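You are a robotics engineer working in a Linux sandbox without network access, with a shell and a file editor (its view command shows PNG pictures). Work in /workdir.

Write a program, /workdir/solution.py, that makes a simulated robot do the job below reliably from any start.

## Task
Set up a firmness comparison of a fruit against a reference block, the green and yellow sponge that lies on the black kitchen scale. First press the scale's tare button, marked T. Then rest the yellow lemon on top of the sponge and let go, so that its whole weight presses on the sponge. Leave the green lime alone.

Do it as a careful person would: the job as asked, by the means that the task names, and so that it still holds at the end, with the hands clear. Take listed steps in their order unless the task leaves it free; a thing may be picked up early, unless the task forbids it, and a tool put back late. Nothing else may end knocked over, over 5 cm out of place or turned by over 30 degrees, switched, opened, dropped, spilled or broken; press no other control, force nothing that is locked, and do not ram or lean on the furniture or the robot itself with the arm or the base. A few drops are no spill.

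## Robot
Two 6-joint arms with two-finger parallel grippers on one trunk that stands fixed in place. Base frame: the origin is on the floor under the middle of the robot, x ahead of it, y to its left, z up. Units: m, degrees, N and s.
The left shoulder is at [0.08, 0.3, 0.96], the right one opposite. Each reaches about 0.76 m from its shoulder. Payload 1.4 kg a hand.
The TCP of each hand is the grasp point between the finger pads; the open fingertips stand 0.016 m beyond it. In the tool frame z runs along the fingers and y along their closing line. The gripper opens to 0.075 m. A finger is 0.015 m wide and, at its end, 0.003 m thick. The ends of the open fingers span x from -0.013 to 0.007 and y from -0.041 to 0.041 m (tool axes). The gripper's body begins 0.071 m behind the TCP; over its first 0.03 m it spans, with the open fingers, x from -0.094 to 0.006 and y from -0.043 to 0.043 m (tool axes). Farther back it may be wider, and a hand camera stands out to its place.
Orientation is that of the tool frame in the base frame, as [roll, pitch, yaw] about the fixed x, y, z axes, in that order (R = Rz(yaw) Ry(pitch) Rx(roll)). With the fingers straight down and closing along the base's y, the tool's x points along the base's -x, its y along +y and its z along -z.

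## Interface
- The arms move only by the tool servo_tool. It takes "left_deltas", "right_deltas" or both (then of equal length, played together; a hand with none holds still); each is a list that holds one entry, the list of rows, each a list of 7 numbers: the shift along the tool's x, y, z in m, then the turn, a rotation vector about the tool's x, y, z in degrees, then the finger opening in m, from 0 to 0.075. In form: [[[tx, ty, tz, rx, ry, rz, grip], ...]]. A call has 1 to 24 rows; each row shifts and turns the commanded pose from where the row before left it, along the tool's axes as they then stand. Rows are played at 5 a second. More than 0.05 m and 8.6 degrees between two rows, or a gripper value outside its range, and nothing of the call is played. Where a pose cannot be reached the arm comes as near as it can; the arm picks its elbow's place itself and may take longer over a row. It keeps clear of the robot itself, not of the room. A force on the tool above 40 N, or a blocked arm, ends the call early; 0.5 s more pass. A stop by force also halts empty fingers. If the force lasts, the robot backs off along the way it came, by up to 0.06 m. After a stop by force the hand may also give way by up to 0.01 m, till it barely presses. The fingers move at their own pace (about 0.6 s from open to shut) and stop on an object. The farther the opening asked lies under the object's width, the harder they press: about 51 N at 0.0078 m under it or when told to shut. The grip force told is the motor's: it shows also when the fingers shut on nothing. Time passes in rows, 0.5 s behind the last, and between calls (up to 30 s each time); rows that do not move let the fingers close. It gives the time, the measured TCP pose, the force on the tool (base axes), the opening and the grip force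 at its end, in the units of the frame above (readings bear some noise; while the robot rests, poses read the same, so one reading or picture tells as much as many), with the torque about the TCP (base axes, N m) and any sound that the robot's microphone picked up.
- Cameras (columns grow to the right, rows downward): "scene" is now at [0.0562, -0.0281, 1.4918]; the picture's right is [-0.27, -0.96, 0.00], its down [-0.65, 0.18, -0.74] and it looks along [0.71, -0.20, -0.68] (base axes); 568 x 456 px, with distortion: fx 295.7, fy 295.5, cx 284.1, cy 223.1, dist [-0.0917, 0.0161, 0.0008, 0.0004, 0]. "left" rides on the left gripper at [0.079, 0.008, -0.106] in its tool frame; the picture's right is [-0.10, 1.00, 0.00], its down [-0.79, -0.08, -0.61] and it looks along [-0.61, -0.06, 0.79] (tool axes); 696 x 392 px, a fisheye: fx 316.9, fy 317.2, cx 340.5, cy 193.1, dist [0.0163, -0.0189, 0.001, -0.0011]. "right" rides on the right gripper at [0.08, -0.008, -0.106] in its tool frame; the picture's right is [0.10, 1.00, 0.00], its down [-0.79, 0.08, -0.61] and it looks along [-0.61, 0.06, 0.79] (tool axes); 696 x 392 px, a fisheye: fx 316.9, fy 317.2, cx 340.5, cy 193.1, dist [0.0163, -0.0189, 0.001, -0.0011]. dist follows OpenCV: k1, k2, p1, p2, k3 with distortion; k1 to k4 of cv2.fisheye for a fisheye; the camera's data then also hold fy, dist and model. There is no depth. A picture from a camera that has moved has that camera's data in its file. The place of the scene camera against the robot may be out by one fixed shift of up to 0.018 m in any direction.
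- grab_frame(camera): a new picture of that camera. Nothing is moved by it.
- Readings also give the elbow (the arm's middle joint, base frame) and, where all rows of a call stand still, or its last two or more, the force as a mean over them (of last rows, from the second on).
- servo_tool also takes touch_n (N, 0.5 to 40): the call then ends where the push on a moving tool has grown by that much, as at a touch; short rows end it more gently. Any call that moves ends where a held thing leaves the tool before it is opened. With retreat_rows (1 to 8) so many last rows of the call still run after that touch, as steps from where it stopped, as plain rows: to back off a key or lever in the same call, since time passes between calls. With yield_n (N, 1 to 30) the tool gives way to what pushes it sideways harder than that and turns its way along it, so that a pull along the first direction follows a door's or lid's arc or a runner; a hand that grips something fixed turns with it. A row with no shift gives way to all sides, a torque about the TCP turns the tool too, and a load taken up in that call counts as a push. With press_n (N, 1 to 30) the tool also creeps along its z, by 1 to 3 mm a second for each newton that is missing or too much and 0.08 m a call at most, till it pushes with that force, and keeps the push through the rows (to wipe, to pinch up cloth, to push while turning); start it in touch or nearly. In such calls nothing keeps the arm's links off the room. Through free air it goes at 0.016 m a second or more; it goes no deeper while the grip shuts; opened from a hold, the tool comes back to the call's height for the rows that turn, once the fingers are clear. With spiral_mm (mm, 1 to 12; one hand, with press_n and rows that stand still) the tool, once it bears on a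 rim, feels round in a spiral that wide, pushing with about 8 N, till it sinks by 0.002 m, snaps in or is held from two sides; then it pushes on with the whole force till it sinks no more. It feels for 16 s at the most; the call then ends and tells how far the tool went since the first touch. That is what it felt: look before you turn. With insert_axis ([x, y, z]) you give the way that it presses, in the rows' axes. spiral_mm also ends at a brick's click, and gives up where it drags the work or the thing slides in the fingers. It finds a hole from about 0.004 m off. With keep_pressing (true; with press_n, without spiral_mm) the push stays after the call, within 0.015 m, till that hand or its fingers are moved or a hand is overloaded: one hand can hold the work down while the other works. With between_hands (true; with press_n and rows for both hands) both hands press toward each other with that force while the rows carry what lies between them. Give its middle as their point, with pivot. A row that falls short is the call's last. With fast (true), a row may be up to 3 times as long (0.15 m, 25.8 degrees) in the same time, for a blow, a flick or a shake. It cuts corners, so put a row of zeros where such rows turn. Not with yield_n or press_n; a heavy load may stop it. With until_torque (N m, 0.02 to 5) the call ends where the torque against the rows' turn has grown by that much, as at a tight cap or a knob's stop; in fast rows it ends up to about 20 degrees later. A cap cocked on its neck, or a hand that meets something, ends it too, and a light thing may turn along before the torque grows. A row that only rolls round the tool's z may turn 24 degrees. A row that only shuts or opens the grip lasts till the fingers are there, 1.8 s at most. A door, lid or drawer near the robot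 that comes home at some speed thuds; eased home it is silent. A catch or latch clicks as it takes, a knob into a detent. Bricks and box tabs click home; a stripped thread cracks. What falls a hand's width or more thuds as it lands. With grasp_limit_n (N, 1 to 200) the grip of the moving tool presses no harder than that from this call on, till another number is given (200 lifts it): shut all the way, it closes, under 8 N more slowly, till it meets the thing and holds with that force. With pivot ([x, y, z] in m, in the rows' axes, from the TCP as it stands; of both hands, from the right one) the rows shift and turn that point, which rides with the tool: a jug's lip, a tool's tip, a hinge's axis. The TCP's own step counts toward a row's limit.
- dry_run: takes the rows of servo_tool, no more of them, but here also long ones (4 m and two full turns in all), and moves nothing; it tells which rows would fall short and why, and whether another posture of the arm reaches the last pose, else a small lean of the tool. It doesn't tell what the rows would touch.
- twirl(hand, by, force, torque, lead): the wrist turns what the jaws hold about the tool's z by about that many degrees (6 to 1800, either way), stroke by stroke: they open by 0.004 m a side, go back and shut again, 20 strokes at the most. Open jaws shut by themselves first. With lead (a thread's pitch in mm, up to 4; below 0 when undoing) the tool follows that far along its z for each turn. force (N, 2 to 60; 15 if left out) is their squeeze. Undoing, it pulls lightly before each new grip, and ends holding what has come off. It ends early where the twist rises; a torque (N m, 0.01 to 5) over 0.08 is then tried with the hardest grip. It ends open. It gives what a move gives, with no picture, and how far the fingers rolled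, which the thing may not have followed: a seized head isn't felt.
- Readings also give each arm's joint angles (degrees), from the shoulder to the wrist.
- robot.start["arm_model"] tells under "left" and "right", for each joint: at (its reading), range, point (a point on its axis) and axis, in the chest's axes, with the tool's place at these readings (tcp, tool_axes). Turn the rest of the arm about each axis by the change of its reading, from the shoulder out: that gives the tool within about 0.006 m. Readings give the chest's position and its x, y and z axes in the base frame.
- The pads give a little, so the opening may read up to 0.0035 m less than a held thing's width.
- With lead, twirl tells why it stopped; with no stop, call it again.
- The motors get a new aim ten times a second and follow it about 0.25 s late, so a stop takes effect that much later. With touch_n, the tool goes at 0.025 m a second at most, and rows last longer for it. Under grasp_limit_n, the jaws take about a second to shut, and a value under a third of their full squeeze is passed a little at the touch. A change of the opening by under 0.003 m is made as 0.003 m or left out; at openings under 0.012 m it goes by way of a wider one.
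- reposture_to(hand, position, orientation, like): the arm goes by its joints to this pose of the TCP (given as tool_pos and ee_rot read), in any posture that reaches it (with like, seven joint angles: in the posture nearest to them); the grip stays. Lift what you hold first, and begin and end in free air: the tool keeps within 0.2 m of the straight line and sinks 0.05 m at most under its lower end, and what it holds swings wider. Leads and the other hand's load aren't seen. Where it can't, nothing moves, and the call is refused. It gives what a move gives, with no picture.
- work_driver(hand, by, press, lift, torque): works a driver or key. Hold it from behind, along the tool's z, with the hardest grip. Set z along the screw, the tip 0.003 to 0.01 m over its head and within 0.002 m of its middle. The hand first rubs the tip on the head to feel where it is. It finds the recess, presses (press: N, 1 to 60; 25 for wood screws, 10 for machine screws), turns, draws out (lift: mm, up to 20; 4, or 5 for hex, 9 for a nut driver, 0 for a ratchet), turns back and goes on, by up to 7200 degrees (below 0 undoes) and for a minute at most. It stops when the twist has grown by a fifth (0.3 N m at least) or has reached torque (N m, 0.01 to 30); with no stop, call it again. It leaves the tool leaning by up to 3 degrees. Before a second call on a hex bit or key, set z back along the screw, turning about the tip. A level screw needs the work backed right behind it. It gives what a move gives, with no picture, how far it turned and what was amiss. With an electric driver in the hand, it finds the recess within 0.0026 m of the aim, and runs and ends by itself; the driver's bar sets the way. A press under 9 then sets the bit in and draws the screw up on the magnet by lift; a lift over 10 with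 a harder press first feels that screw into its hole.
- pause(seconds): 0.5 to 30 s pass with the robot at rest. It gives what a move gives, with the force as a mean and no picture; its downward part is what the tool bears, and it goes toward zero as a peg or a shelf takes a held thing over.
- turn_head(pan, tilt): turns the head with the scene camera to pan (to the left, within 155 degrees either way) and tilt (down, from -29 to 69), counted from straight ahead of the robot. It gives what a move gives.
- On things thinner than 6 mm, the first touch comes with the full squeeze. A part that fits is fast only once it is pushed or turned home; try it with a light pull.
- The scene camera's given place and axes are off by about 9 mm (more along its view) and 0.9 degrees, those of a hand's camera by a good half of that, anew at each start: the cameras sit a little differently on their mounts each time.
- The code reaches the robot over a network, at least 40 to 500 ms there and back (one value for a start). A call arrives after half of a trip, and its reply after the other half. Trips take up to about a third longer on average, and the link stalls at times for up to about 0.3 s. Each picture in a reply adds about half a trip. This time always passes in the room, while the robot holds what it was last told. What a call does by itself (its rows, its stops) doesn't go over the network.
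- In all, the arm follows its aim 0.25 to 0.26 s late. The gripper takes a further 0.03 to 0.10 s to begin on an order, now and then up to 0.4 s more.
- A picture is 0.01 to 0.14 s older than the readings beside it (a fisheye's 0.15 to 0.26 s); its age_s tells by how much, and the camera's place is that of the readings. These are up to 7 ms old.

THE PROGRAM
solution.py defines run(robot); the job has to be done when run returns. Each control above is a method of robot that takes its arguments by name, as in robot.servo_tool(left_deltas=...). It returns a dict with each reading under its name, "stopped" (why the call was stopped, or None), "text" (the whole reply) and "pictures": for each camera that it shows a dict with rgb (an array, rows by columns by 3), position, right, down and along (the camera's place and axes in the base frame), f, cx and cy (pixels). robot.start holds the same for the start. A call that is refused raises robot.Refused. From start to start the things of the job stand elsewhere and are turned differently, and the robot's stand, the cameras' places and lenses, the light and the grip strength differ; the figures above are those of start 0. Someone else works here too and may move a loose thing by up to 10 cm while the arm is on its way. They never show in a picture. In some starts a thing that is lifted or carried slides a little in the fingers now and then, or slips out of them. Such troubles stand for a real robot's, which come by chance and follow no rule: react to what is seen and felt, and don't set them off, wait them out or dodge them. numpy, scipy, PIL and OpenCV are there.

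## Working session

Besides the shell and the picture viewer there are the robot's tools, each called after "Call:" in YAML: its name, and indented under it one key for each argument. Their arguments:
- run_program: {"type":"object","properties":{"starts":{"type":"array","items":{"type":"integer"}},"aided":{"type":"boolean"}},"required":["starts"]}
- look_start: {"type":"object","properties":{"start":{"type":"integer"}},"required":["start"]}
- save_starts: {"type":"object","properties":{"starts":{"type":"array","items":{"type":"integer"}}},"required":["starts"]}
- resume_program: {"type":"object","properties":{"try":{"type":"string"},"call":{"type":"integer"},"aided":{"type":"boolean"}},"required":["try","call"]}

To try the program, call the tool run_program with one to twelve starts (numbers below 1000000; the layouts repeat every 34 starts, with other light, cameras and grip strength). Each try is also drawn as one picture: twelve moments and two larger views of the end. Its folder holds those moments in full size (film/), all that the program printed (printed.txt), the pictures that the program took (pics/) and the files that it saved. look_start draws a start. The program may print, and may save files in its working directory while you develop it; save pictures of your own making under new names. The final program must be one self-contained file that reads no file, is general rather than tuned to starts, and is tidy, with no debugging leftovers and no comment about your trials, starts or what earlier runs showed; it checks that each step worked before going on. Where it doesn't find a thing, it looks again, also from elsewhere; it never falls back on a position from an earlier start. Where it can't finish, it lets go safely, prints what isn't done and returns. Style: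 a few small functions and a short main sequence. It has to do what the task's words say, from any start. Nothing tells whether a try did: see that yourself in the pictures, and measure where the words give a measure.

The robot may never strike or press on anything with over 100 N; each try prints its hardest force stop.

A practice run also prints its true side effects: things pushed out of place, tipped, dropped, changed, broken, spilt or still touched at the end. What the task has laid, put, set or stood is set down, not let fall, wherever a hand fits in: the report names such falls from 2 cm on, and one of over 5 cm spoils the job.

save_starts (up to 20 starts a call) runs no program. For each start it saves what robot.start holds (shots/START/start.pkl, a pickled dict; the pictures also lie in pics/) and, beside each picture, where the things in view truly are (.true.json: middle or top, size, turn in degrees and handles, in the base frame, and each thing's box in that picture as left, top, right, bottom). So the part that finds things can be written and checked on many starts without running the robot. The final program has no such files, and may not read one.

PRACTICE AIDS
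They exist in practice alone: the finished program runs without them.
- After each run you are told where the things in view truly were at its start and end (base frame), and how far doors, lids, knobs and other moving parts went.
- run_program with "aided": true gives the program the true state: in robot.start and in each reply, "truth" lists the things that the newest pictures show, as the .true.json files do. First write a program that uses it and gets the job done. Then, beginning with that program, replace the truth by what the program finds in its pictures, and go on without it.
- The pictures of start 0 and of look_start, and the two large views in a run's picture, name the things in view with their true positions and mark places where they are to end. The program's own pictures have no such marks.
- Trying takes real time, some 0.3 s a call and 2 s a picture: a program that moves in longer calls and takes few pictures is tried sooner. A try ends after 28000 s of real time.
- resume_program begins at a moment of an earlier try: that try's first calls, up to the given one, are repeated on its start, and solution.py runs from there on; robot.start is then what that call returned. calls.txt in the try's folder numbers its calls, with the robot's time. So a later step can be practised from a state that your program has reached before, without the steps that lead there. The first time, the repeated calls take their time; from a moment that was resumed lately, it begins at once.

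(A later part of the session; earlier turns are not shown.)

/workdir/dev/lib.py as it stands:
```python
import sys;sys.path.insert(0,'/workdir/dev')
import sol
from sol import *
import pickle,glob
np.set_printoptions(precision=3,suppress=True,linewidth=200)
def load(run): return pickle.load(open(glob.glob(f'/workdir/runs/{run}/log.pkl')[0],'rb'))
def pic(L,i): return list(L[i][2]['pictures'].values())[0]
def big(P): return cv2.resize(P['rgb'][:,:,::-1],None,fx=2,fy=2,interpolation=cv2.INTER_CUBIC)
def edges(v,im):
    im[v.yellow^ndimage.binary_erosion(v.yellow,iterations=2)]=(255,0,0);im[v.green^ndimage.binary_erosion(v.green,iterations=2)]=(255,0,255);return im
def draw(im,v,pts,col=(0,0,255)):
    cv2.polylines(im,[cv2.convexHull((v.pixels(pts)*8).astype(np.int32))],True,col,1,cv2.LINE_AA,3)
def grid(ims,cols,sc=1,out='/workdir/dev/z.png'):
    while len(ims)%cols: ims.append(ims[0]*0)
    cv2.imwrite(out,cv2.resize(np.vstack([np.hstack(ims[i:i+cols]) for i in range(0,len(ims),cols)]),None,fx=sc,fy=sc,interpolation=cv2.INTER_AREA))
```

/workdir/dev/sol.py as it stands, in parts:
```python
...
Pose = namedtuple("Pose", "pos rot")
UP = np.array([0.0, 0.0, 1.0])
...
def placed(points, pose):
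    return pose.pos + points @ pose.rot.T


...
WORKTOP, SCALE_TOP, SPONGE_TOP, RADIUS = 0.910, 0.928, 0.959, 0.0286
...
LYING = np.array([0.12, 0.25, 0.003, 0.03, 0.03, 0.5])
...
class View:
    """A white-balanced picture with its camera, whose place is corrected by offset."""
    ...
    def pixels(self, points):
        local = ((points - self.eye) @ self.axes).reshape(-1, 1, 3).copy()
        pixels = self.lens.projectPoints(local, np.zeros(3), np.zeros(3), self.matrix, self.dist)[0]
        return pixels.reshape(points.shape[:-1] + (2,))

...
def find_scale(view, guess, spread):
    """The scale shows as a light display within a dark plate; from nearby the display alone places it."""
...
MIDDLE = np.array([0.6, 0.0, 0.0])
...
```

```bash
cd /workdir && sed -n 308,366p dev/sol.py; cat runs/006_start9/trace.txt | cut -c1-220 | tail -90
```

```text
    def enter(self, pose):
        """From the parked posture to the pose, coming down on it from high above the worktop."""
        joints = joints_for(self.side, *pose)[0]
        first = self.look() if self.lens_shift is None else None
        self.swing(np.r_[joints[0], PARKED[1:]], joints + RAISE)
        if first:
            self.lens_shift = lens_shift([first, self.look()], self.pose)
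        self.swing(joints)

    def park(self):
        """Rise clear of the worktop and swing aside, out of the head camera's view."""
        if self.parked:
            return
        joints = joints_for(self.side, *self.aim)[0]
        if self.aim.pos[2] < WORKTOP and self.aim.pos[0] < 0.36:
            self.follow([Pose(self.aim.pos * [1, 1, 0] + [-0.02, 0, 1.04], self.aim.rot @ turn("Y", np.radians(-10)))], 0.03)
            self.swing(PARKED)
        else:
            self.swing(joints + RAISE * (self.aim.pos[2] < 1.2), np.r_[joints[0], PARKED[1:]], PARKED)
        self.parked = True

    def look(self):
        picture = self.robot.grab_frame(camera=self.name)["pictures"][self.name]
        return View(picture, np.zeros(3) if self.lens_shift is None else self.pose.rot @ self.lens_shift)


def lens_shift(views, tool):
    """How far a hand camera sits off its told place (tool axes), judged by where it shows the open fingertips."""
    view, grey, seen = views[-1], np.max([view.grey for view in views], axis=0), []
    for column, row in view.pixels(placed(OPEN_TIPS, tool)).astype(int):
        window = grey[row - 70:row + 90, column - 80:column + 80]
        labels = ndimage.label(window < (np.percentile(window[-30:], 10) + np.median(window[:30])) / 2)[0]
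        rows, columns = np.nonzero(labels == np.bincount(labels[-1], labels[-1] > 0).argmax())
        seen.append([column - 80 + columns[rows <= rows.min() + 5].mean(), row - 70 + rows.min()])
    rays, eye = view.rays(seen) @ tool.rot, (view.eye - tool.pos) @ tool.rot
    solution = least_squares(lambda shift: np.cross(OPEN_TIPS - eye - shift, rays).ravel(), np.zeros(3))
    return solution.x if np.abs(solution.fun).max() < 0.002 and np.linalg.norm(solution.x) < 0.02 else np.zeros(3)


# The worktop and the choice of hand poses

HEADINGS, LEANS = np.radians(np.arange(-110, 111, 10)), np.radians(np.arange(-10, 63, 4))
CELL, CORNER = 0.01, np.array([0.25, -0.65, WORKTOP])
STAND_OFF, LIFT = 0.09, 0.075
HAND = np.array([  # balls round the open hand: x, y, z in the tool frame, and radius
    [-0.003, 0.039, 0.008, 0.005], [-0.003, -0.039, 0.008, 0.005], [-0.012, 0.040, -0.025, 0.016],
    [-0.012, -0.040, -0.025, 0.016], [-0.040, 0.035, -0.075, 0.045], [-0.040, -0.035, -0.075, 0.045],
    [-0.044, 0.0, -0.120, 0.060], [-0.044, 0.0, -0.190, 0.060], [0.040, 0.0, -0.130, 0.020], [0.088, 0.0, -0.118, 0.026]])


def over(points, pose, body, rim=0.0):
    """Whether points lie over a thing's footprint, grown by rim."""
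    local = ((points - pose.pos) @ pose.rot)[..., :2]
    return ((local > body.min(axis=0)[:2] - rim) & (local < body.max(axis=0)[:2] + rim)).all(axis=-1)


class Scene:
    """Where scale, sponge and lemon lie, and how much room the other things leave."""

21    [text] 49.0 ['heard: click']
21    left t 49.0 pos [484.  142.  945.9] lag [-0.9  0.7  4. ] F [2.1, -1.2, 3.2] w 0.0007 0.1
22    left t 51.6 pos [463.7 141.8 999.8] lag [ 0.1  0.5 -9.1] F [-1.0, 0.5, -3.5] w 0.0007 0.1
23 find_scale [485.3 196.2 926.8] [1. 0. 0.] 0.99
23 shows_zero True 
25    left t 60.4 pos [ 241.4  481.  1160.6] lag [-1.1 -1.5  0.4] F [0.9, -0.2, 1.7] w 0.0007 0.0
26    left t 62.0 pos [ 241.3  481.1 1160.5] lag [-1.2 -1.4  0.3] F [0.9, 0.0, 1.0] w 0.075 0.0
28 find_scale [485.3 196.3 928.8] [ 1. -1.  1.] 0.98
28 find_sponge [589.7 197.5 960.1] [ 0. -1. -2.] 0.61
28 find_lemon [561.1 -28.9 939. ] [-0. -0. 38.] 0.93
28 plan_move right (40, 46) [490.  -10.  938.6] (0, 46) 
31    right t 78.5 pos [ 469.7  -90.5 1163.2] lag [-2.1 -2.1 -2. ] F [-1.8, -0.8, -2.3] w 0.075 0.1
32 lens_shift [-2.5  0.4 -0.8] 
33    right t 81.2 pos [ 511.5  -70.7 1005. ] lag [ 0.  -0.2  3.4] F [0.4, 1.1, 0.9] w 0.075 0.1
34 find_lemon [551.5 -24.4 938.5] [  -0.   -1. -147.] 0.92
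35    right t 84.3 pos [521.8 -52.4 979.5] lag [ 0.6 -2.7  6.2] F [-1.5, -1.7, 1.8] w 0.075 0.0
36    right t 85.5 pos [522.3 -48.7 978.9] lag [ 1.7 -1.6  8.4] F [-0.4, -0.6, 2.7] w 0.075 0.0
37    right t 86.7 pos [520.5 -49.5 973.5] lag [ 0.9 -1.2  5.2] F [1.4, 0.1, 0.4] w 0.075 0.1
38 find_lemon [551.7 -22.8 937.5] [  -0.   -2. -147.] 0.90
39    right t 89.9 pos [535.7 -36.8 951.9] lag [-1.3 -3.7  2.3] F [-6.0, -3.9, -0.7] w 0.075 0.1
40    right t 91.1 pos [540.6 -33.3 955.7] lag [ 1.3 -2.7  3.2] F [-6.2, -3.1, -1.4] w 0.075 0.3
41    right t 92.3 pos [540.2 -32.9 956.7] lag [ 3.6 -1.3  5. ] F [2.5, 0.1, 0.8] w 0.075 0.1
42 find_lemon [553.2 -22.8 936.4] [  -0.   -4. -150.] 0.78
43    right t 95.3 pos [548.  -25.7 933.2] lag [-1.6 -4.1  1.9] F [-6.8, -4.0, -1.2] w 0.075 0.1
44    right t 96.5 pos [556.1 -21.4 939.1] lag [ 1.3 -2.7  4.6] F [-7.0, -4.0, -1.0] w 0.075 0.0
45    right t 97.7 pos [554.6 -21.9 936.1] lag [ 2.7 -1.7  4.4] F [4.1, 0.8, 2.3] w 0.075 0.1
46 find_lemon [552.9 -19.7 936.4] [  -0.   -3. -113.] 0.75
46 in_hand [-0.3  2.8 -0.1] [153.  43. -38.] 
47    right t 101.6 pos [554.4 -22.1 935.6] lag [ 2.5 -1.9  3.9] F [0.1, -0.9, 1.0] w 0.0547 10.2
48    right t 102.9 pos [554.4 -22.1 935.6] lag [ 2.5 -1.9  3.9] F [0.4, -0.7, 0.3] w 0.0546 9.9
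49 find_lemon [552.4 -18.6 936.8] [ 0. -3. 65.] 0.69
49 in_hand [-1.3  3.9 -0.3] [-157.  -39.  147.] 
51    right t 112.1 pos [ 488.3  -12.8 1017.5] lag [-1.7 -2.8 -6.2] F [-5.2, -6.3, -5.9] w 0.0546 10.2
52    right t 114.7 pos [488.9 -10.8 950.3] lag [-2.8 -3.6 -3. ] F [0.8, 0.2, 0.5] w 0.0546 10.2
53    right t 115.9 pos [490.  -10.  950.5] lag [-2.8 -3.6  0.3] F [0.6, -0.8, 0.6] w 0.0546 10.1
54    right t 117.1 pos [491.   -9.  947.7] lag [-1.8 -2.6  0.9] F [-0.3, 0.2, 1.6] w 0.0546 10.2
55    right t 120.0 pos [493.5  -7.8 933.1] lag [  0.7  -1.4 -13.7] F [0.7, 0.2, 2.3] w 0.0546 10.3
57    right t 123.1 pos [494.9  -7.7 931.1] lag [  2.1  -1.3 -15.7] F [-0.8, -1.3, -0.1] w 0.0747 0.0
59    right t 126.6 pos [431.9  -6.  985.2] lag [  3.8   0.4 -24.2] F [4.1, 4.1, 0.2] w 0.0747 0.1
62    right t 137.2 pos [ 244.1 -482.6 1138.3] lag [  1.6  -0.1 -21.9] F [2.5, -2.2, 4.6] w 0.0747 0.1
64 find_scale [485.3 196.2 928.8] [ 1. -1.  1.] 0.98
64 find_sponge [589.1 197.  960.1] [ 0. -0.  0.] 0.61
64 find_lemon [494.  -14.5 939.2] [ 0. -0. -4.] 0.88
64 plan_move left (-20, 42) None (-10, 46) 
66    left t 152.7 pos [ 401.    35.4 1158.5] lag [-3.8  0.7 -1.3] F [-1.0, 0.9, -0.3] w 0.075 0.1
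67    left t 154.7 pos [ 434.7    5.  1011.1] lag [-2.7 -1.   5. ] F [-5.5, 3.2, -2.2] w 0.075 0.0
68 find_lemon [494.1  -8.1 938.1] [-0. -1. -2.] 0.90
69    left t 158.1 pos [460.5   4.1 980.8] lag [-1.7 -1.5  6.8] F [-0.6, -1.2, 1.2] w 0.075 0.0
70    left t 159.3 pos [459.5   4.5 977.9] lag [-1.8 -1.5  5.8] F [0.0, -0.2, 1.8] w 0.075 0.1
71 find_lemon [494.3  -9.4 937.9] [ -0.  -1. 178.] 0.93
72    left t 162.2 pos [474.8  -1.1 951. ] lag [-5.6  1.1  0.3] F [-5.8, 3.1, -0.8] w 0.075 0.1
73    left t 163.3 pos [481.5  -5.8 959.4] lag [-2.6 -1.   3.3] F [-5.0, 3.3, -1.5] w 0.075 0.1
74    left t 164.6 pos [480.3  -4.9 956.2] lag [-0.9 -2.2  3.1] F [0.3, -2.7, 0.9] w 0.075 0.1
75 find_lemon [494.  -10.  938.2] [ -0.  -2. 175.] 0.86
76    left t 167.3 pos [489.2  -6.7 935.2] lag [-5.7  1.1  0. ] F [-4.5, 3.0, -0.6] w 0.075 0.1
77    left t 168.6 pos [497.3 -12.3 942.4] lag [-2.5 -1.2  4.2] F [-4.9, 3.0, -0.6] w 0.075 0.1
78    left t 169.9 pos [495.1 -11.  937.1] lag [-1.4 -2.1  3. ] F [1.5, -1.1, 1.3] w 0.075 0.1
79 find_lemon [493.   -9.8 938.7] [ -1.  -2. 178.] 0.73
79 in_hand [ 0.7  0.5 -2.8] [163.  42. -24.] 
80    left t 173.4 pos [495.4 -10.5 935.6] lag [-1.1 -1.6  1.5] F [2.1, -2.5, 1.5] w 0.0566 8.6
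81    left t 174.8 pos [495.4 -10.4 935.6] lag [-1.1 -1.5  1.5] F [1.6, -1.6, 1.5] w 0.0565 8.5
82 find_lemon [493.7 -10.4 938.7] [ -1.  -3. 177.] 0.70
82 in_hand [-0.9 -0.6 -3.4] [163.  43. -23.] 
84    left t 183.7 pos [ 568.6  198.6 1011. ] lag [ -6.9  -0.8 -12.7] F [-1.2, -0.7, -2.5] w 0.0555 11.8
85 find_lemon [ 565.2  198.5 1014.2] [  -1.   -1. -174.] 0.70
85 in_hand [ 0.2 -0.6 -4.6] [164.  42. -22.] 
85 find_sponge [586.9 198.1 959.8] [ 1. -0.  1.] 0.88
86    left t 186.7 pos [ 589.9  197.4 1005.1] lag [-7.  -1.  -7.8] F [-8.3, 0.6, -5.0] w 0.0555 12.1
87    left t 187.8 pos [ 592.5  197.  1006.4] lag [-4.7 -1.6 -1.6] F [2.1, -1.2, 0.9] w 0.0555 11.9
88    left t 189.0 pos [589.2 198.  993.3] lag [-5.6 -1.1 -8.6] F [3.6, -1.8, 0.5] w 0.0555 11.9
89 find_lemon [585.3 197.8 995.7] [-0. -1.  4.] 0.70
89 in_hand [ 1.1 -0.8 -4.4] [-168.  -42.  162.] 
89 find_sponge [587.8 197.7 959.2] [ 1. -0.  1.] 0.86
90    left t 191.5 pos [591.  197.5 994. ] lag [-6. -1. -5.] F [0.5, -0.6, 0.4] w 0.0555 11.7
91    left t 192.7 pos [592.2 197.7 993.5] lag [-5.3 -0.7 -1.9] F [0.7, -0.5, 1.4] w 0.0555 12.2
92    left t 193.9 pos [591.4 197.5 987.8] lag [-5.3 -0.6 -4.5] F [2.7, -0.9, 1.6] w 0.0555 11.7
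93 find_lemon [587.6 197.5 990.2] [-1. -2.  4.] 0.72
93 in_hand [ 1.  -0.6 -4.4] [-168.  -41.  162.] 
93 find_sponge [588.2 197.4 958.8] [ 1. -0.  0.] 0.80
94    left t 196.3 pos [592.6 197.4 984.5] lag [-4.5 -0.3 -3. ] F [1.8, -0.8, 1.2] w 0.0555 12.0
96    left t 199.3 pos [594.2 196.4 985.6] lag [-2.9 -1.3 -1.9] F [-0.3, -0.6, 0.8] w 0.0748 0.1
98    left t 203.0 pos [ 536.4  207.7 1048.2] lag [ 3.  -1.3 -1.9] F [6.6, -1.2, 1.3] w 0.0748 0.1
101    left t 211.3 pos [ 242.6  480.6 1160.8] lag [ 0.1 -1.9  0.6] F [1.2, 0.0, 2.3] w 0.0748 0.1
103 find_scale [485.4 196.3 928.7] [ 0. -1.  1.] 0.88
103 find_sponge [588.  196.6 959.7] [-0. -0.  0.] 0.71
103 find_lemon [ 308.2 -229.   938.5] [  0.   0. 168.] 0.63
103 plan_move left (-30, 50) None (0, 50) 
105    left t 228.3 pos [ 236.3 -150.7 1164.1] lag [-2.6  2.1 -2.6] F [-1.1, 6.0, -4.2] w 0.0748 0.1
106    left t 230.2 pos [ 244.5 -194.7  997.4] lag [-4.  -0.2  1. ] F [-1.8, 4.6, -1.5] w 0.0748 0.1
107 find_lemon None 0.00
```

```bash
cd /workdir/dev && cat > t20.py <<'E'
from lib import *
L=load('006_start9')
ims=[]
for i,(n,k,r) in enumerate(L):
    if n=='grab_frame' and k['camera']=='scene':
        P=pic(L,i); v=View(P,np.zeros(3))
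        s=find_scale(v,Pose(MIDDLE+SCALE_TOP*UP,np.eye(3)),LYING)
        print(i,r['t'],s and s.pos)
        if s is None: continue
        c=(v.pixels(placed(np.array([[0.06,0,0]]),s))[0]/2).astype(int)
        im=P['rgb'][max(c[1]-50,0):c[1]+50,max(c[0]-60,0):c[0]+60,::-1]
        im=cv2.resize(im,(600,500),interpolation=cv2.INTER_CUBIC)
        cv2.putText(im,str(i),(10,30),0,1,(0,0,255),2)
        ims.append(im)
grid(ims,3,0.9)
E
python t20.py; ls ../runs/006_start9
```

```text
calls.txt
film
film.png
log.pkl
pics
printed.txt
solution.py
trace.txtTraceback (most recent call last):
  File "/workdir/dev/t20.py", line 8, in <module>
    print(i,r['t'],s and s.pos)
            ~^^^^^
KeyError: 't'
```

```bash
cd /workdir/dev && sed -i "s/r\['t'\]/r.get('t')/" t20.py && python t20.py; cat ../runs/006_start9/printed.txt
```

```text
4 None [0.489 0.219 0.929]
28 None [0.489 0.219 0.929]
64 None [0.489 0.219 0.929]
103 None [0.489 0.219 0.929]
Looking afresh: the lemon is not where it was.
Not done.
```

View /workdir/dev/z.png

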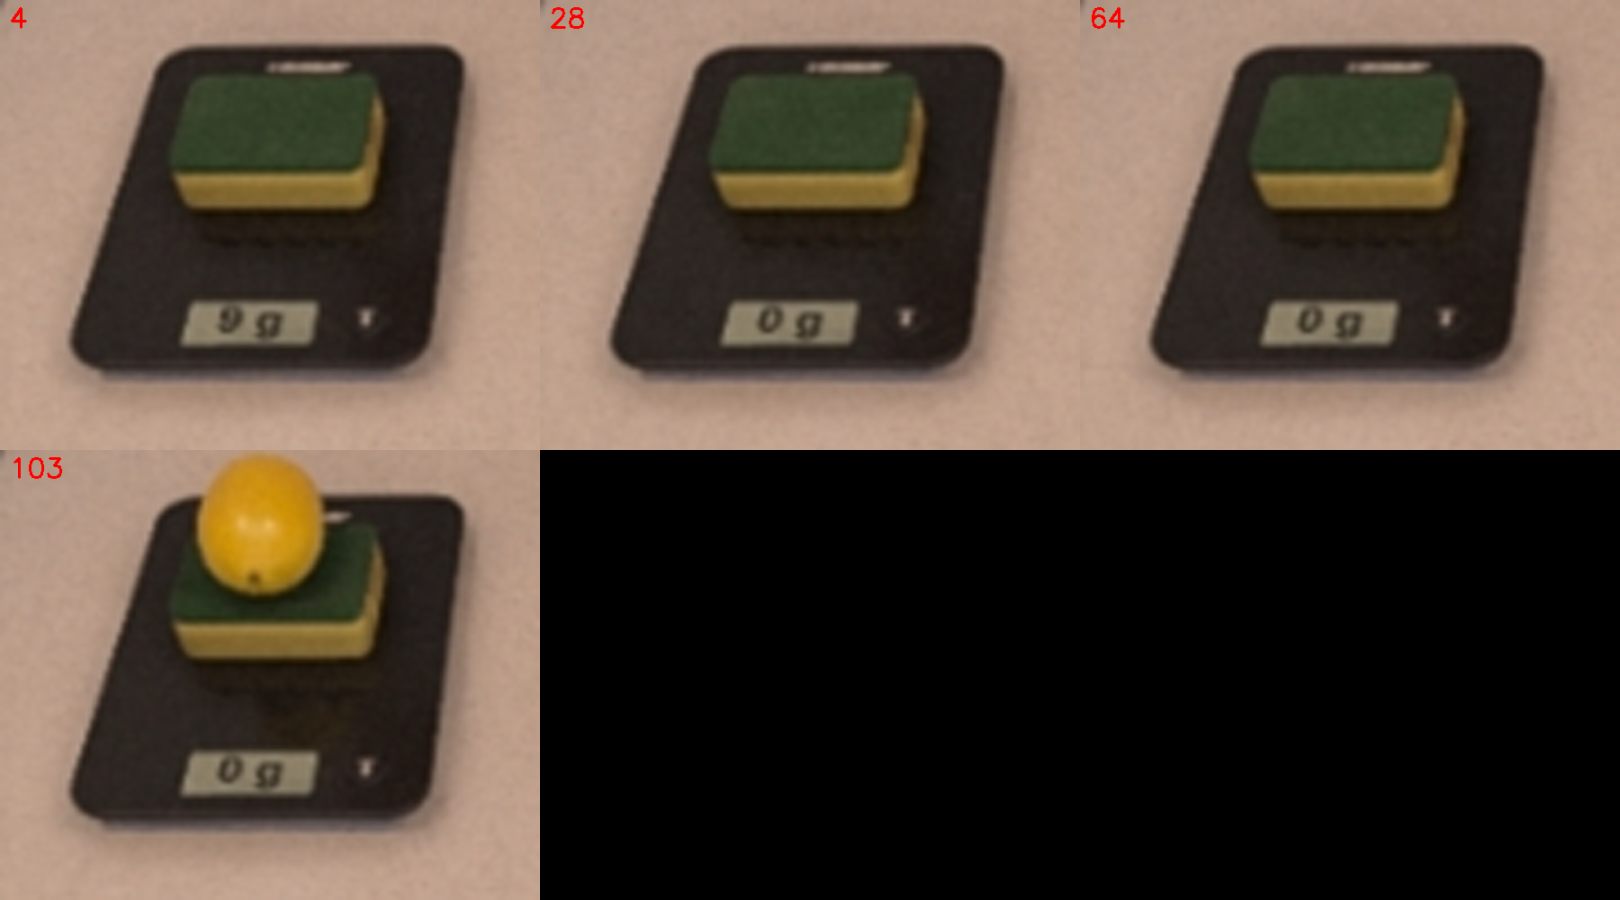

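```bash
cd /workdir/dev && grep -n "text" ../runs/006_start9/trace.txt | cut -c1-200; grep -n "text" ../runs/006_start33/trace.txt | cut -c1-200; cat > t21.py <<'E'
from lib import *
L=load('006_start9')
for i in (4,28,95,97,99,103,107):
    print(i,L[i][0],L[i][1].get('camera'))
    for t in L[i][2].get('truth',[]) if isinstance(L[i][2].get('truth'),list) else L[i][2].get('truth',{}).items():
        s=str(t)
        if 'scale' in s or 'tare' in s or 'lemon' in s: print('   ',s[:400])
E
python t21.py; ls ../runs/006_start9/film; tail -30 ../runs/006_start9/calls.txt | cut -c1-150
```

```text
22:21    [text] 49.0 ['heard: click']
21:21    [text] 48.9 ['heard: click']
4 grab_frame scene
    {'name': 'kitchen scale tare button', 'centre': [0.481, 0.141, 0.929], 'handles': [[0.481, 0.141, 0.931]], 'moves': 'slides', 'axis': [0.0, 0.0, -1.0], 'now': -0.0, 'shut_open': [0.0, 0.002]}
    {'name': 'lemon', 'centre': [0.554, -0.025, 0.938], 'corners': [[0.592, 0.002, 0.939], [0.54, 0.0, 0.936], [0.522, -0.046, 0.938], [0.565, -0.052, 0.94]], 'top_z': 0.967}
28 grab_frame scene
    {'name': 'kitchen scale tare button', 'centre': [0.481, 0.141, 0.929], 'handles': [[0.481, 0.141, 0.931]], 'moves': 'slides', 'axis': [0.0, 0.0, -1.0], 'now': -0.0, 'shut_open': [0.0, 0.002]}
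    {'name': 'lemon', 'centre': [0.554, -0.025, 0.938], 'corners': [[0.592, 0.002, 0.939], [0.54, 0.0, 0.936], [0.522, -0.046, 0.938], [0.565, -0.052, 0.94]], 'top_z': 0.967}
95 grab_frame left
    {'name': 'kitchen scale tare button', 'centre': [0.481, 0.141, 0.929], 'handles': [[0.481, 0.141, 0.931]], 'moves': 'slides', 'axis': [0.0, 0.0, -1.0], 'now': -0.0, 'shut_open': [0.0, 0.002]}
    {'name': 'lemon', 'centre': [0.586, 0.198, 0.988], 'corners': [[0.632, 0.203, 0.991], [0.561, 0.22, 0.985], [0.551, 0.185, 0.99], [0.616, 0.179, 0.988]], 'top_z': 1.017}
    {'name': 'kitchen scale', 'centre': [0.567, 0.196, 0.919], 'size': [0.17, 0.22, 0.018], 'yaw': -90.0, 'tilt': 0, 'foot_top_z': [0.91, 0.928]}
97 grab_frame left
    {'name': 'kitchen scale tare button', 'centre': [0.481, 0.141, 0.929], 'handles': [[0.481, 0.141, 0.931]], 'moves': 'slides', 'axis': [0.0, 0.0, -1.0], 'now': -0.0, 'shut_open': [0.0, 0.002]}
    {'name': 'lemon', 'centre': [0.588, 0.197, 0.987], 'corners': [[0.634, 0.202, 0.985], [0.587, 0.226, 0.985], [0.55, 0.193, 0.988], [0.585, 0.168, 0.988]], 'top_z': 1.016}
    {'name': 'kitchen scale', 'centre': [0.567, 0.196, 0.919], 'size': [0.17, 0.22, 0.018], 'yaw': -90.0, 'tilt': 0, 'foot_top_z': [0.91, 0.928]}
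99 grab_frame left
    {'name': 'kitchen scale tare button', 'centre': [0.481, 0.141, 0.929], 'handles': [[0.481, 0.141, 0.931]], 'moves': 'slides', 'axis': [0.0, 0.0, -1.0], 'now': -0.0, 'shut_open': [0.0, 0.002]}
    {'name': 'lemon', 'centre': [0.588, 0.197, 0.987], 'corners': [[0.634, 0.202, 0.985], [0.587, 0.226, 0.985], [0.55, 0.193, 0.988], [0.585, 0.168, 0.988]], 'top_z': 1.016}
    {'name': 'kitchen scale', 'centre': [0.567, 0.196, 0.919], 'size': [0.17, 0.22, 0.018], 'yaw': -90.0, 'tilt': 0, 'foot_top_z': [0.91, 0.928]}
103 grab_frame scene
    {'name': 'kitchen scale tare button', 'centre': [0.481, 0.141, 0.929], 'handles': [[0.481, 0.141, 0.931]], 'moves': 'slides', 'axis': [0.0, 0.0, -1.0], 'now': -0.0, 'shut_open': [0.0, 0.002]}
    {'name': 'lemon', 'centre': [0.588, 0.197, 0.987], 'corners': [[0.634, 0.202, 0.985], [0.587, 0.226, 0.985], [0.55, 0.193, 0.988], [0.585, 0.168, 0.988]], 'top_z': 1.016}
107 grab_frame left
    {'name': 'kitchen scale tare button', 'centre': [0.481, 0.141, 0.929], 'handles': [[0.481, 0.141, 0.931]], 'moves': 'slides', 'axis': [0.0, 0.0, -1.0], 'now': -0.0, 'shut_open': [0.0, 0.002]}
    {'name': 'lemon', 'centre': [0.588, 0.197, 0.987], 'corners': [[0.634, 0.202, 0.985], [0.587, 0.226, 0.985], [0.55, 0.193, 0.988], [0.585, 0.168, 0.988]], 'top_z': 1.016}
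00_0s.png
01_18s.png
02_37s.png
03_58s.png
04_70s.png
05_87s.png
06_98s.png
07_117s.png
08_139s.png
09_169s.png
10_203s.png
11_231s.png
78 169.9 s servo_tool
79 170.4 s grab_frame
80 173.4 s servo_tool
81 174.8 s servo_tool
82 175.3 s grab_frame
83 181.8 s servo_tool
84 183.7 s servo_tool
85 184.2 s grab_frame
86 186.7 s servo_tool
87 187.8 s servo_tool
88 189.0 s servo_tool
89 189.5 s grab_frame
90 191.5 s servo_tool
91 192.7 s servo_tool
92 193.9 s servo_tool
93 194.4 s grab_frame
94 196.3 s servo_tool
95 196.7 s grab_frame
96 199.3 s servo_tool
97 199.8 s grab_frame
98 203.0 s servo_tool
99 203.4 s grab_frame
100 209.6 s servo_tool
101 211.3 s servo_tool
102 212.8 s turn_head
103 213.3 s grab_frame
104 224.2 s servo_tool
105 228.3 s servo_tool
106 230.2 s servo_tool
107 230.7 s grab_frame
```

View /workdir/runs/006_start9/film.png

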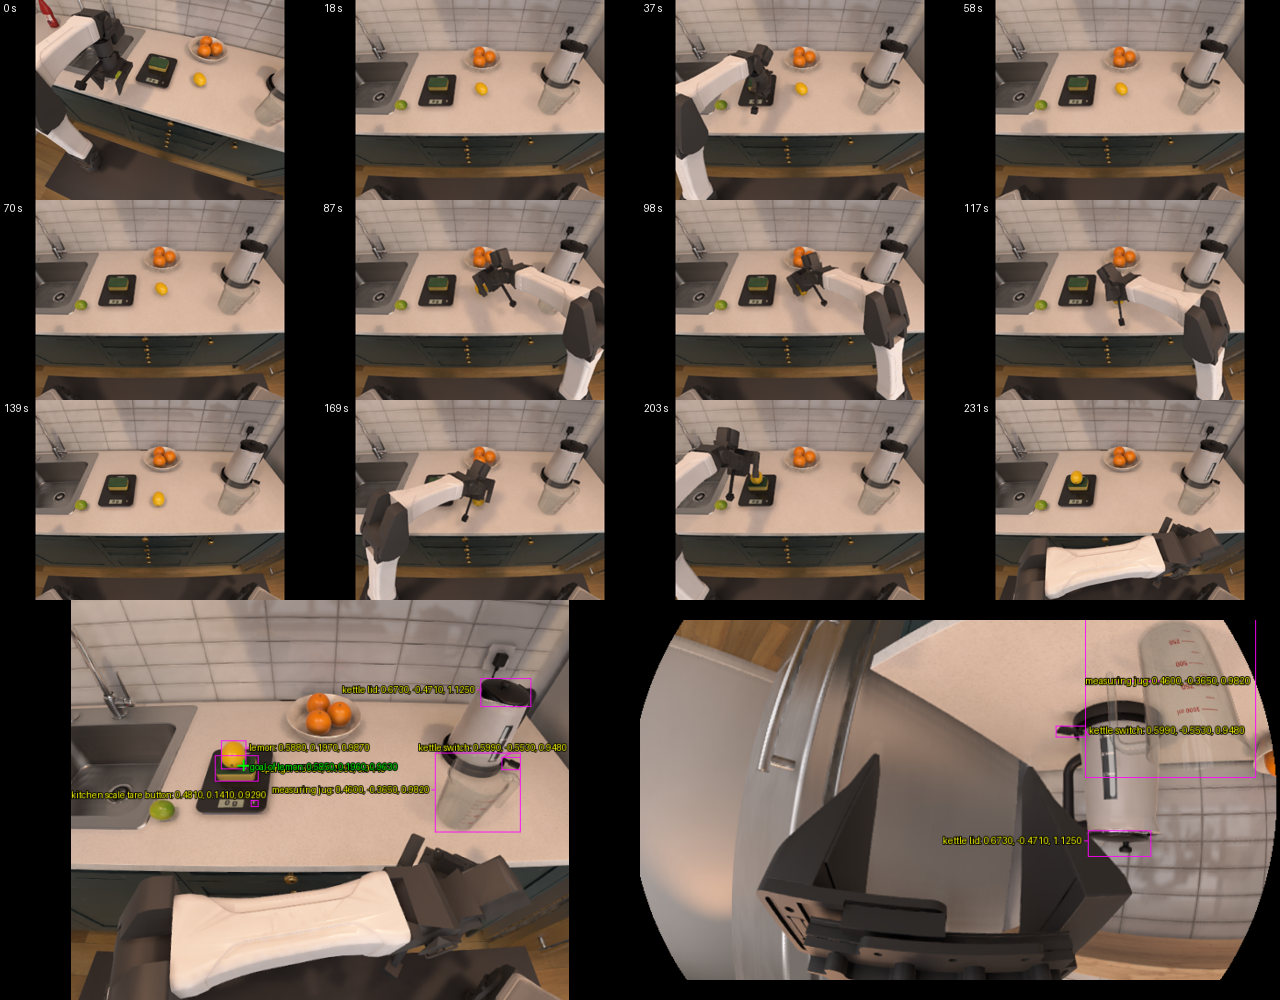

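```bash
cd /workdir/dev && cat > t22.py <<'E'
from lib import *
ims=[]
for run in ('006_start9','006_start33'):
    L=load(run)
    idx=[i for i,(n,k,r) in enumerate(L) if n=='grab_frame']
    last=[i for i in idx if L[i][1]['camera']=='scene']
    print(run,idx,last)
    sel=[85,93,95,97,99,103] if run.endswith('t9') else [i for i in idx if i>last[1]][5:11]
    for i in sel:
        P=pic(L,i); im=cv2.resize(P['rgb'][:,:,::-1],(696,392)).copy()
        cv2.putText(im,run+' '+str(i),(10,30),0,0.8,(0,0,255),2); ims.append(im)
grid(ims,3,0.9)
E
python t22.py; cat ../runs/006_start33/trace.txt | cut -c1-170 | tail -45
```

```text
006_start9 [4, 5, 7, 10, 14, 18, 23, 28, 29, 32, 34, 38, 42, 46, 49, 56, 58, 60, 64, 68, 71, 75, 79, 82, 85, 89, 93, 95, 97, 99, 103, 107] [4, 28, 64, 103]
006_start33 [4, 5, 8, 11, 15, 18, 23, 28, 32, 36, 39, 41, 44, 47, 51, 53, 55, 57, 59, 63, 67, 71, 75] [4, 28, 63, 71]
35    left t 84.1 pos [433.9 -32.9 982.5] lag [ 0.3  1.7 -0.2] F [-1.4, 2.5, -0.6] w 0.0748 0.0
36 find_lemon [443.7 -68.1 942.2] [  -0.   -3. -102.] 0.88
37    left t 87.3 pos [435.8 -49.7 960.7] lag [-1.9  4.4 -0.2] F [-8.4, 6.0, -1.9] w 0.0748 0.0
38    left t 88.3 pos [437.5 -52.6 961. ] lag [-2.4  4.3  0. ] F [-4.0, 4.1, -0.7] w 0.0748 0.1
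39 find_lemon [443.  -68.6 942.3] [   0.   -3. -100.] 0.85
40    left t 91.1 pos [442.9 -68.2 942.1] lag [-2.5  4.7 -0.1] F [-4.5, 5.0, -0.4] w 0.0748 0.1
41 find_lemon [443.  -70.9 941.2] [  -0.   -3. -107.] 0.75
41 in_hand [-1.3 -0.9  2.4] [ 152.  -30. -136.] 
42    left t 94.9 pos [445.8 -70.7 943.5] lag [0.4 2.2 1.3] F [3.5, -1.5, 2.1] w 0.058 11.8
43    left t 96.1 pos [445.8 -70.7 943.3] lag [0.4 2.2 1.1] F [1.3, -1.2, 2.2] w 0.058 10.7
44 find_lemon [446.9 -71.7 939.9] [  -0.   -3. -105.] 0.60
44 in_hand [1.3 0.7 3.4] [ 153.  -30. -138.] 
46    left t 107.2 pos [ 526.3  160.8 1013.5] lag [ -5.3  -0.7 -10.2] F [-3.6, 1.8, -4.6] w 0.0577 10.6
47 find_lemon [ 522.2  160.8 1011.8] [ -1.  -4. -29.] 0.68
47 in_hand [ 4.2 -0.1 -1.4] [ 158.  -31. -147.] 
47 find_sponge [546.7 164.8 964. ] [-1. -2.  2.] 0.81
48    left t 109.9 pos [ 549.6  166.  1012.1] lag [-5.1  0.1 -7.3] F [-4.7, 0.7, -2.6] w 0.0577 11.0
49    left t 111.1 pos [ 549.7  166.  1011.7] lag [-4.7  0.8 -4.9] F [-1.0, -0.1, -0.7] w 0.0577 10.9
50    left t 112.4 pos [ 549.7  165.8 1011. ] lag [-4.3  1.3 -3.2] F [2.0, -1.4, 0.7] w 0.0577 11.2
51 find_lemon [ 546.1  165.5 1009.1] [ -0.  -5. -27.] 0.68
51 in_hand [ 4.  -0.3 -0.9] [ 159.  -31. -148.] 
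51 find_sponge [548.1 163.5 962.6] [-0. -3.  2.] 0.73
52    left t 114.9 pos [550.  165.  997.5] lag [-4.3  2.3 -3.8] F [-1.1, 0.4, 0.4] w 0.0577 11.0
53 find_lemon [546.6 165.2 995.4] [ -1.  -5. -28.] 0.70
53 in_hand [ 3.9  0.2 -0.7] [ 158.  -31. -147.] 
53 find_sponge [547.2 163.4 962.2] [-0. -2.  2.] 0.71
54    left t 117.2 pos [550.7 162.7 992.2] lag [-3.5  1.6 -2.5] F [2.0, -0.4, 1.6] w 0.0577 10.8
56    left t 120.2 pos [551.7 163.3 990.7] lag [-2.5  2.2 -4. ] F [-2.7, 1.0, -1.0] w 0.075 0.0
58    left t 123.8 pos [ 494.8  161.9 1051.1] lag [  0.8   0.8 -10.4] F [0.2, 0.1, -2.4] w 0.075 0.1
61    left t 132.1 pos [ 243.   482.3 1158.1] lag [ 0.5 -0.2 -2.1] F [2.2, 0.2, 3.1] w 0.075 0.0
63 find_scale [443.7 161.8 927.1] [-0.  0.  0.] 0.82
63 find_sponge [546.5 161.1 959.6] [-0.  0. -1.] 0.86
63 find_lemon [ 309.2 -187.8  938.6] [  0.   0. 164.] 0.66
63 plan_move left (-30, 46) None (0, 46) 
65    left t 149.3 pos [ 238.7 -110.9 1151.8] lag [-2.9  3.7 -7.8] F [-1.9, 7.2, -5.5] w 0.075 0.0
66    left t 151.4 pos [ 250.7 -153.9 1000.8] lag [-2.5  1.6 -0.3] F [-1.4, -1.7, 1.1] w 0.075 0.1
67 find_lemon None 0.00
69    left t 163.9 pos [ 241.8  482.8 1156.6] lag [-0.7  0.3 -3.6] F [0.5, -1.1, 0.2] w 0.075 0.1
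71 find_scale [443.6 161.9 927.2] [-1.  0.  0.] 0.82
71 find_sponge [545.7 160.9 959.5] [-0. -0. -0.] 0.88
71 find_lemon [ 309.  -187.9  938.5] [ -0.   0. 165.] 0.67
71 plan_move left (-30, 46) None (0, 46) 
73    left t 181.7 pos [ 238.4 -111.9 1151.4] lag [-3.   2.8 -8.2] F [0.2, 3.9, -2.8] w 0.075 0.1
74    left t 183.5 pos [ 250.  -153.5  994.5] lag [-2.9  2.  -6.5] F [-0.3, 4.2, -0.4] w 0.075 0.0
75 find_lemon None 0.00
```

View /workdir/dev/z.png

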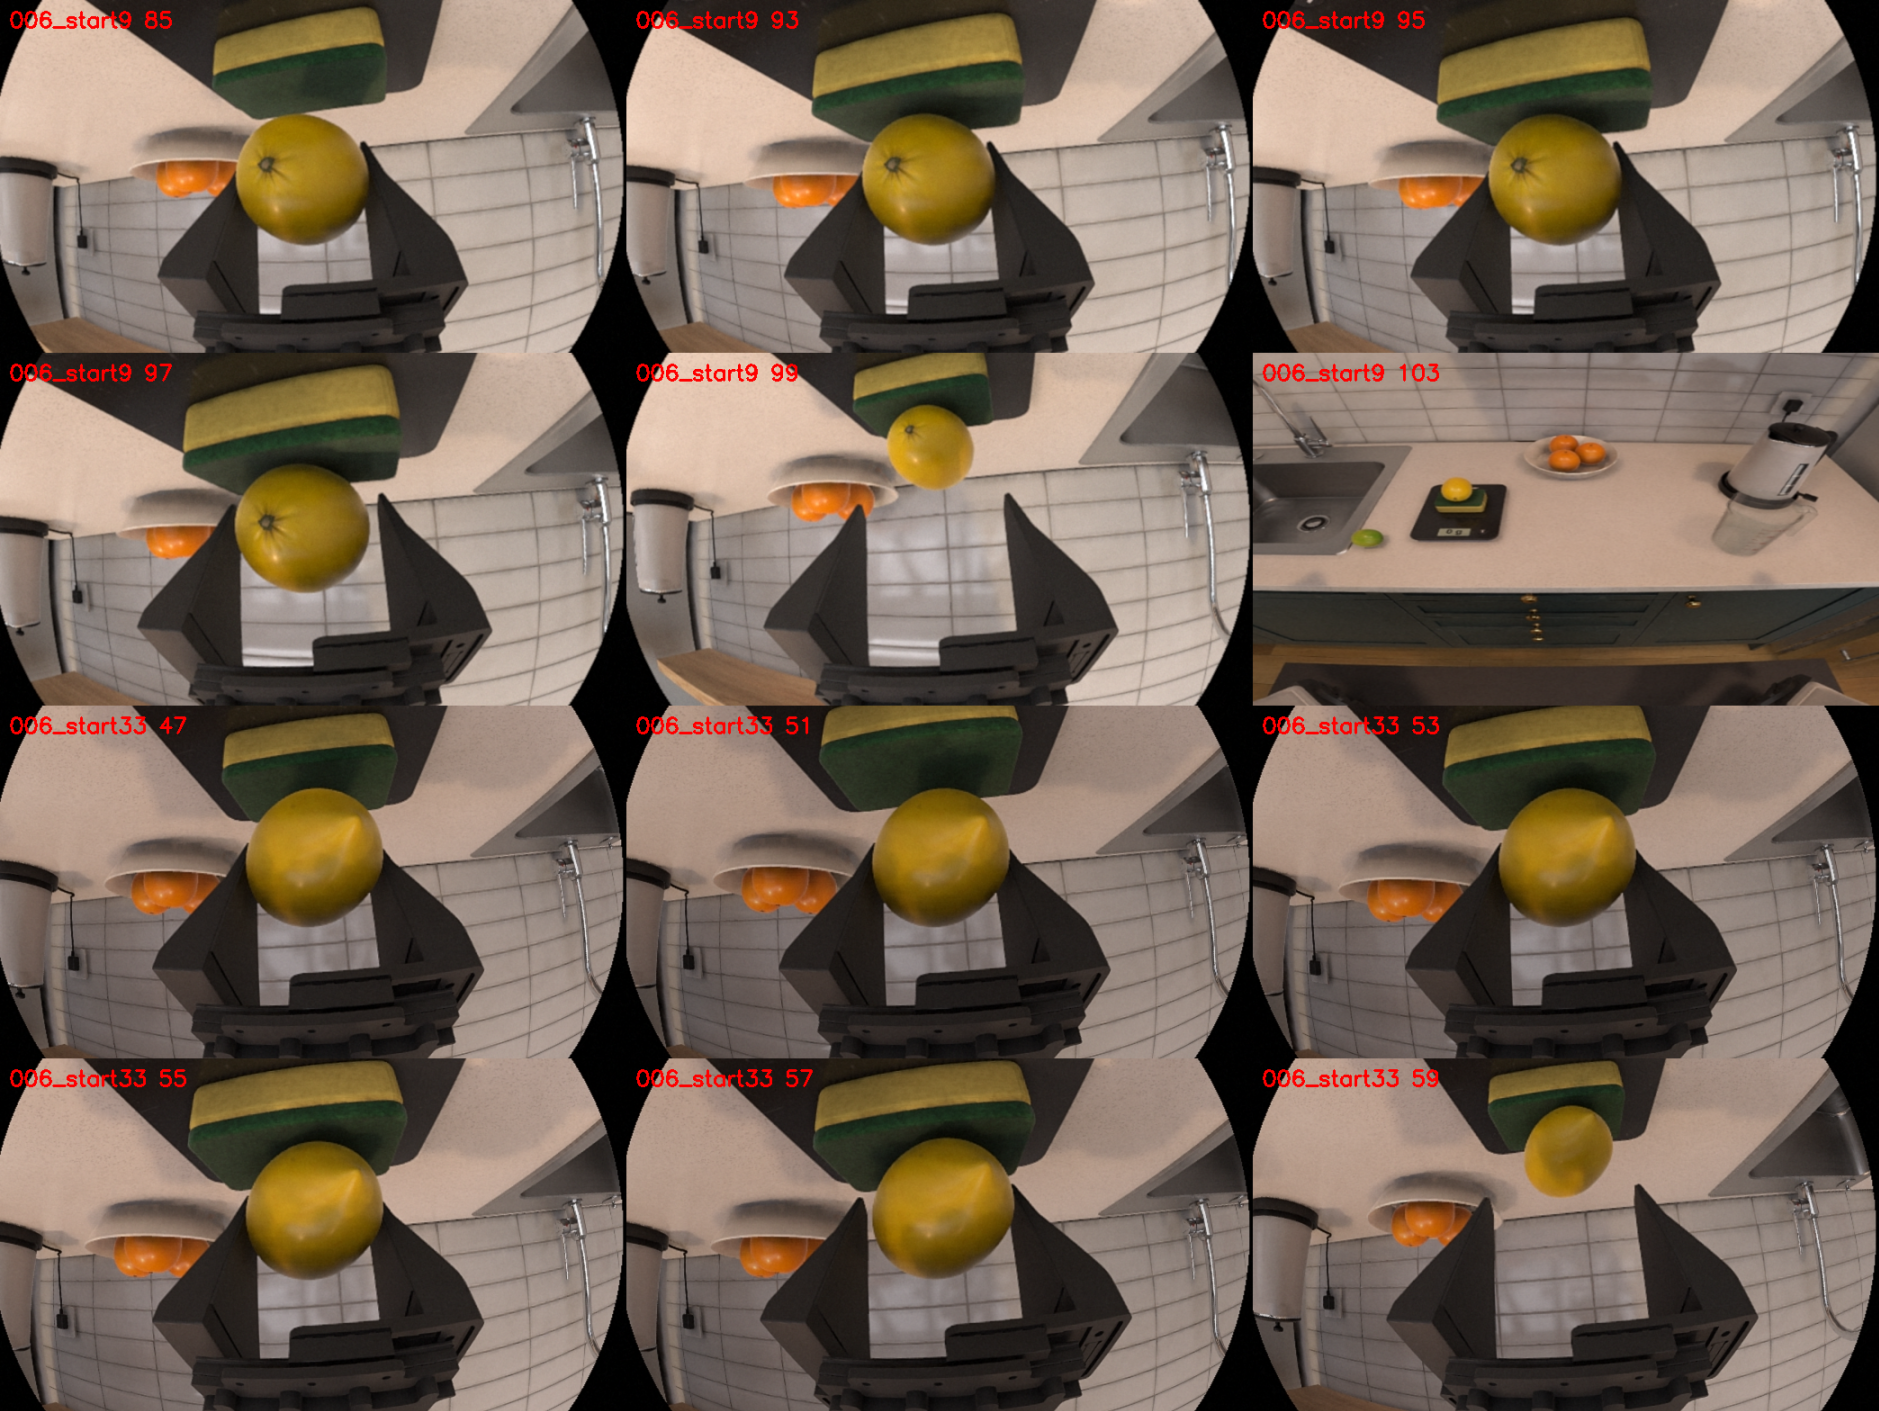

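```bash
cd /workdir/dev && head -26 ../runs/006_start9/trace.txt | cut -c1-170; echo; head -25 ../runs/006_start33/trace.txt | cut -c1-170; cat > t23.py <<'E'
from lib import *
ims=[]
for run,sel in (('006_start9',[14,18,23]),('006_start33',[15,18,23])):
    L=load(run)
    for i in sel:
        P=pic(L,i); im=big(P)[0:500,340:1040].copy()
        cv2.putText(im,run+' '+str(i),(10,30),0,0.8,(0,0,255),2); ims.append(im)
grid(ims,3,0.9)
E
python t23.py
```

```text
1    left t 5.0 pos [ 242.7  480.  1159.2] lag [ 0.2 -2.5 -1. ] F [0.7, -2.0, -2.4] w 0.075 0.0
2    right t 9.5 pos [ 242.  -481.4 1158.8] lag [-0.5  1.1 -1.4] F [-1.9, -0.4, -3.6] w 0.075 0.0
4 find_scale [488.6 219.4 928.8] [ 1. -1.  1.] 0.98
4 find_sponge [592.8 220.5 960.1] [ 0. -0. -0.] 0.60
4 find_lemon [564.5  -5.8 939. ] [-0. -0. 39.] 0.93
4 plan_press left (0, 26) 
6    left t 24.1 pos [ 376.3  180.3 1137.7] lag [-3.5 -0.4 -2.8] F [-3.7, 0.3, -4.9] w 0.075 0.0
7 lens_shift [ 3.7  0.5 -1.1] 
8    left t 26.8 pos [ 415.1  164.  1019.4] lag [-3.8 -0.4 -0.4] F [-3.9, 2.0, -2.6] w 0.075 0.0
9    left t 32.3 pos [ 416.6  163.6 1019.8] lag [-2.3 -0.8 -0. ] F [-1.4, 0.4, -1.0] w 0.0007 0.1
10 find_scale [486.2 198.6 925.1] [ 1. -0.  0.] 0.99
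11    left t 36.1 pos [480.5 144.4 967.9] lag [-4.9  0.  -0.2] F [-5.8, 1.2, -2.9] w 0.0007 0.0
12    left t 37.4 pos [485.3 143.  969. ] lag [-2.7 -0.4  0.7] F [2.2, -1.3, 1.1] w 0.0007 0.1
13    left t 38.6 pos [485.  143.  967.6] lag [-0.7 -1.   0.3] F [1.0, -1.2, 1.7] w 0.0007 0.1
14 find_scale [485.5 197.9 926.5] [1. 0. 0.] 0.99
15    left t 41.0 pos [482.7 143.6 948.6] lag [-0.5 -0.2 -3.5] F [4.9, -1.7, 2.4] w 0.0007 0.2
16    left t 42.1 pos [482.  143.5 948.9] lag [-1.1  0.6 -6.9] F [0.9, 0.0, -0.3] w 0.0007 0.0
17    left t 43.3 pos [482.3 142.4 953.4] lag [-1.4  0.2 -5.9] F [-1.5, 1.3, -1.7] w 0.0007 0.0
18 find_scale [485.9 196.7 926.4] [1. 0. 1.] 0.98
19    left t 46.0 pos [484.  141.7 950.6] lag [-0.9  0.4  0.7] F [1.7, -0.1, 1.2] w 0.0007 0.1
20    left t 47.5 pos [484.2 142.  947.3] lag [-0.7  0.7  1.4] F [2.4, -0.8, 2.0] w 0.0007 0.1
21    [text] 49.0 ['heard: click']
21    left t 49.0 pos [484.  142.  945.9] lag [-0.9  0.7  4. ] F [2.1, -1.2, 3.2] w 0.0007 0.1
22    left t 51.6 pos [463.7 141.8 999.8] lag [ 0.1  0.5 -9.1] F [-1.0, 0.5, -3.5] w 0.0007 0.1
23 find_scale [485.3 196.2 926.8] [1. 0. 0.] 0.99
23 shows_zero True 

1    left t 5.0 pos [ 243.1  481.6 1159.1] lag [ 0.6 -0.9 -1.1] F [-0.2, -2.7, -3.6] w 0.075 0.1
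2    right t 9.2 pos [ 242.4 -481.4 1157.7] lag [-0.1  1.1 -2.5] F [1.4, 0.8, -0.9] w 0.075 0.0
4 find_scale [434.9 163.3 927.2] [-0.  0.  0.] 0.93
4 find_sponge [537.8 162.9 960. ] [-0. -0. -1.] 0.80
4 find_lemon [436.7 -66.4 939.1] [ 0. -0. 82.] 0.93
4 plan_press left (0, 26) 
7    left t 26.1 pos [ 328.6  132.2 1135.5] lag [-2.8  0.4  3.8] F [-1.6, 1.0, -3.5] w 0.075 0.1
8 lens_shift [-3.5 -1.5 -3. ] 
9    left t 28.7 pos [ 363.1  108.2 1023.6] lag [-1.5 -0.1  4.4] F [1.4, -1.7, 0.8] w 0.075 0.0
10    left t 34.1 pos [ 363.4  107.5 1021.7] lag [-1.2 -0.8  2.5] F [-0.4, 0.9, -0.3] w 0.0 43.5
11 find_scale [445.8 163.7 929.9] [-1. -0.  1.] 0.98
12    left t 38.0 pos [441.5 110.7 973.5] lag [-3.2  1.   1.7] F [-5.0, 2.1, -1.5] w 0.0 43.3
13    left t 39.2 pos [445.8 106.8 974.7] lag [-1.  -0.9  2.1] F [-8.5, 5.2, -4.2] w 0.0 43.4
14    left t 40.3 pos [446.3 108.  974.8] lag [ 1.8 -1.7  2.7] F [1.2, -2.2, 2.6] w 0.0 43.5
15 find_scale [444.2 163.5 928.2] [-0. -1.  2.] 0.98
16    left t 42.5 pos [441.  110.8 950.2] lag [ 0.4  0.5 -2.4] F [3.9, -2.3, 1.8] w 0.0 43.6
17    left t 43.5 pos [441.3 109.3 955.1] lag [-0.9  1.3 -2.6] F [-2.5, 1.3, -2.0] w 0.0 43.7
18 find_scale [442.8 162.3 929.6] [-0. -2.  2.] 0.98
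19    left t 46.0 pos [443.4 107.  955.1] lag [1.4 1.  3.9] F [2.0, -1.3, 2.5] w 0.0 44.3
20    left t 47.5 pos [443.1 106.8 951.1] lag [1.1 0.8 3.9] F [1.8, -0.9, 1.9] w 0.0 44.5
21    [text] 48.9 ['heard: click']
21    left t 48.9 pos [443.1 106.6 949.1] lag [1.1 0.6 5.9] F [1.8, 0.0, 2.1] w 0.0 44.5
22    left t 51.4 pos [ 421.5  106.2 1005.7] lag [ 0.7  0.2 -6.4] F [1.6, -0.2, -1.3] w 0.0 44.0
23 find_scale [443.6 161.8 930.2] [-0. -2.  2.] 0.98
23 shows_zero True 
```

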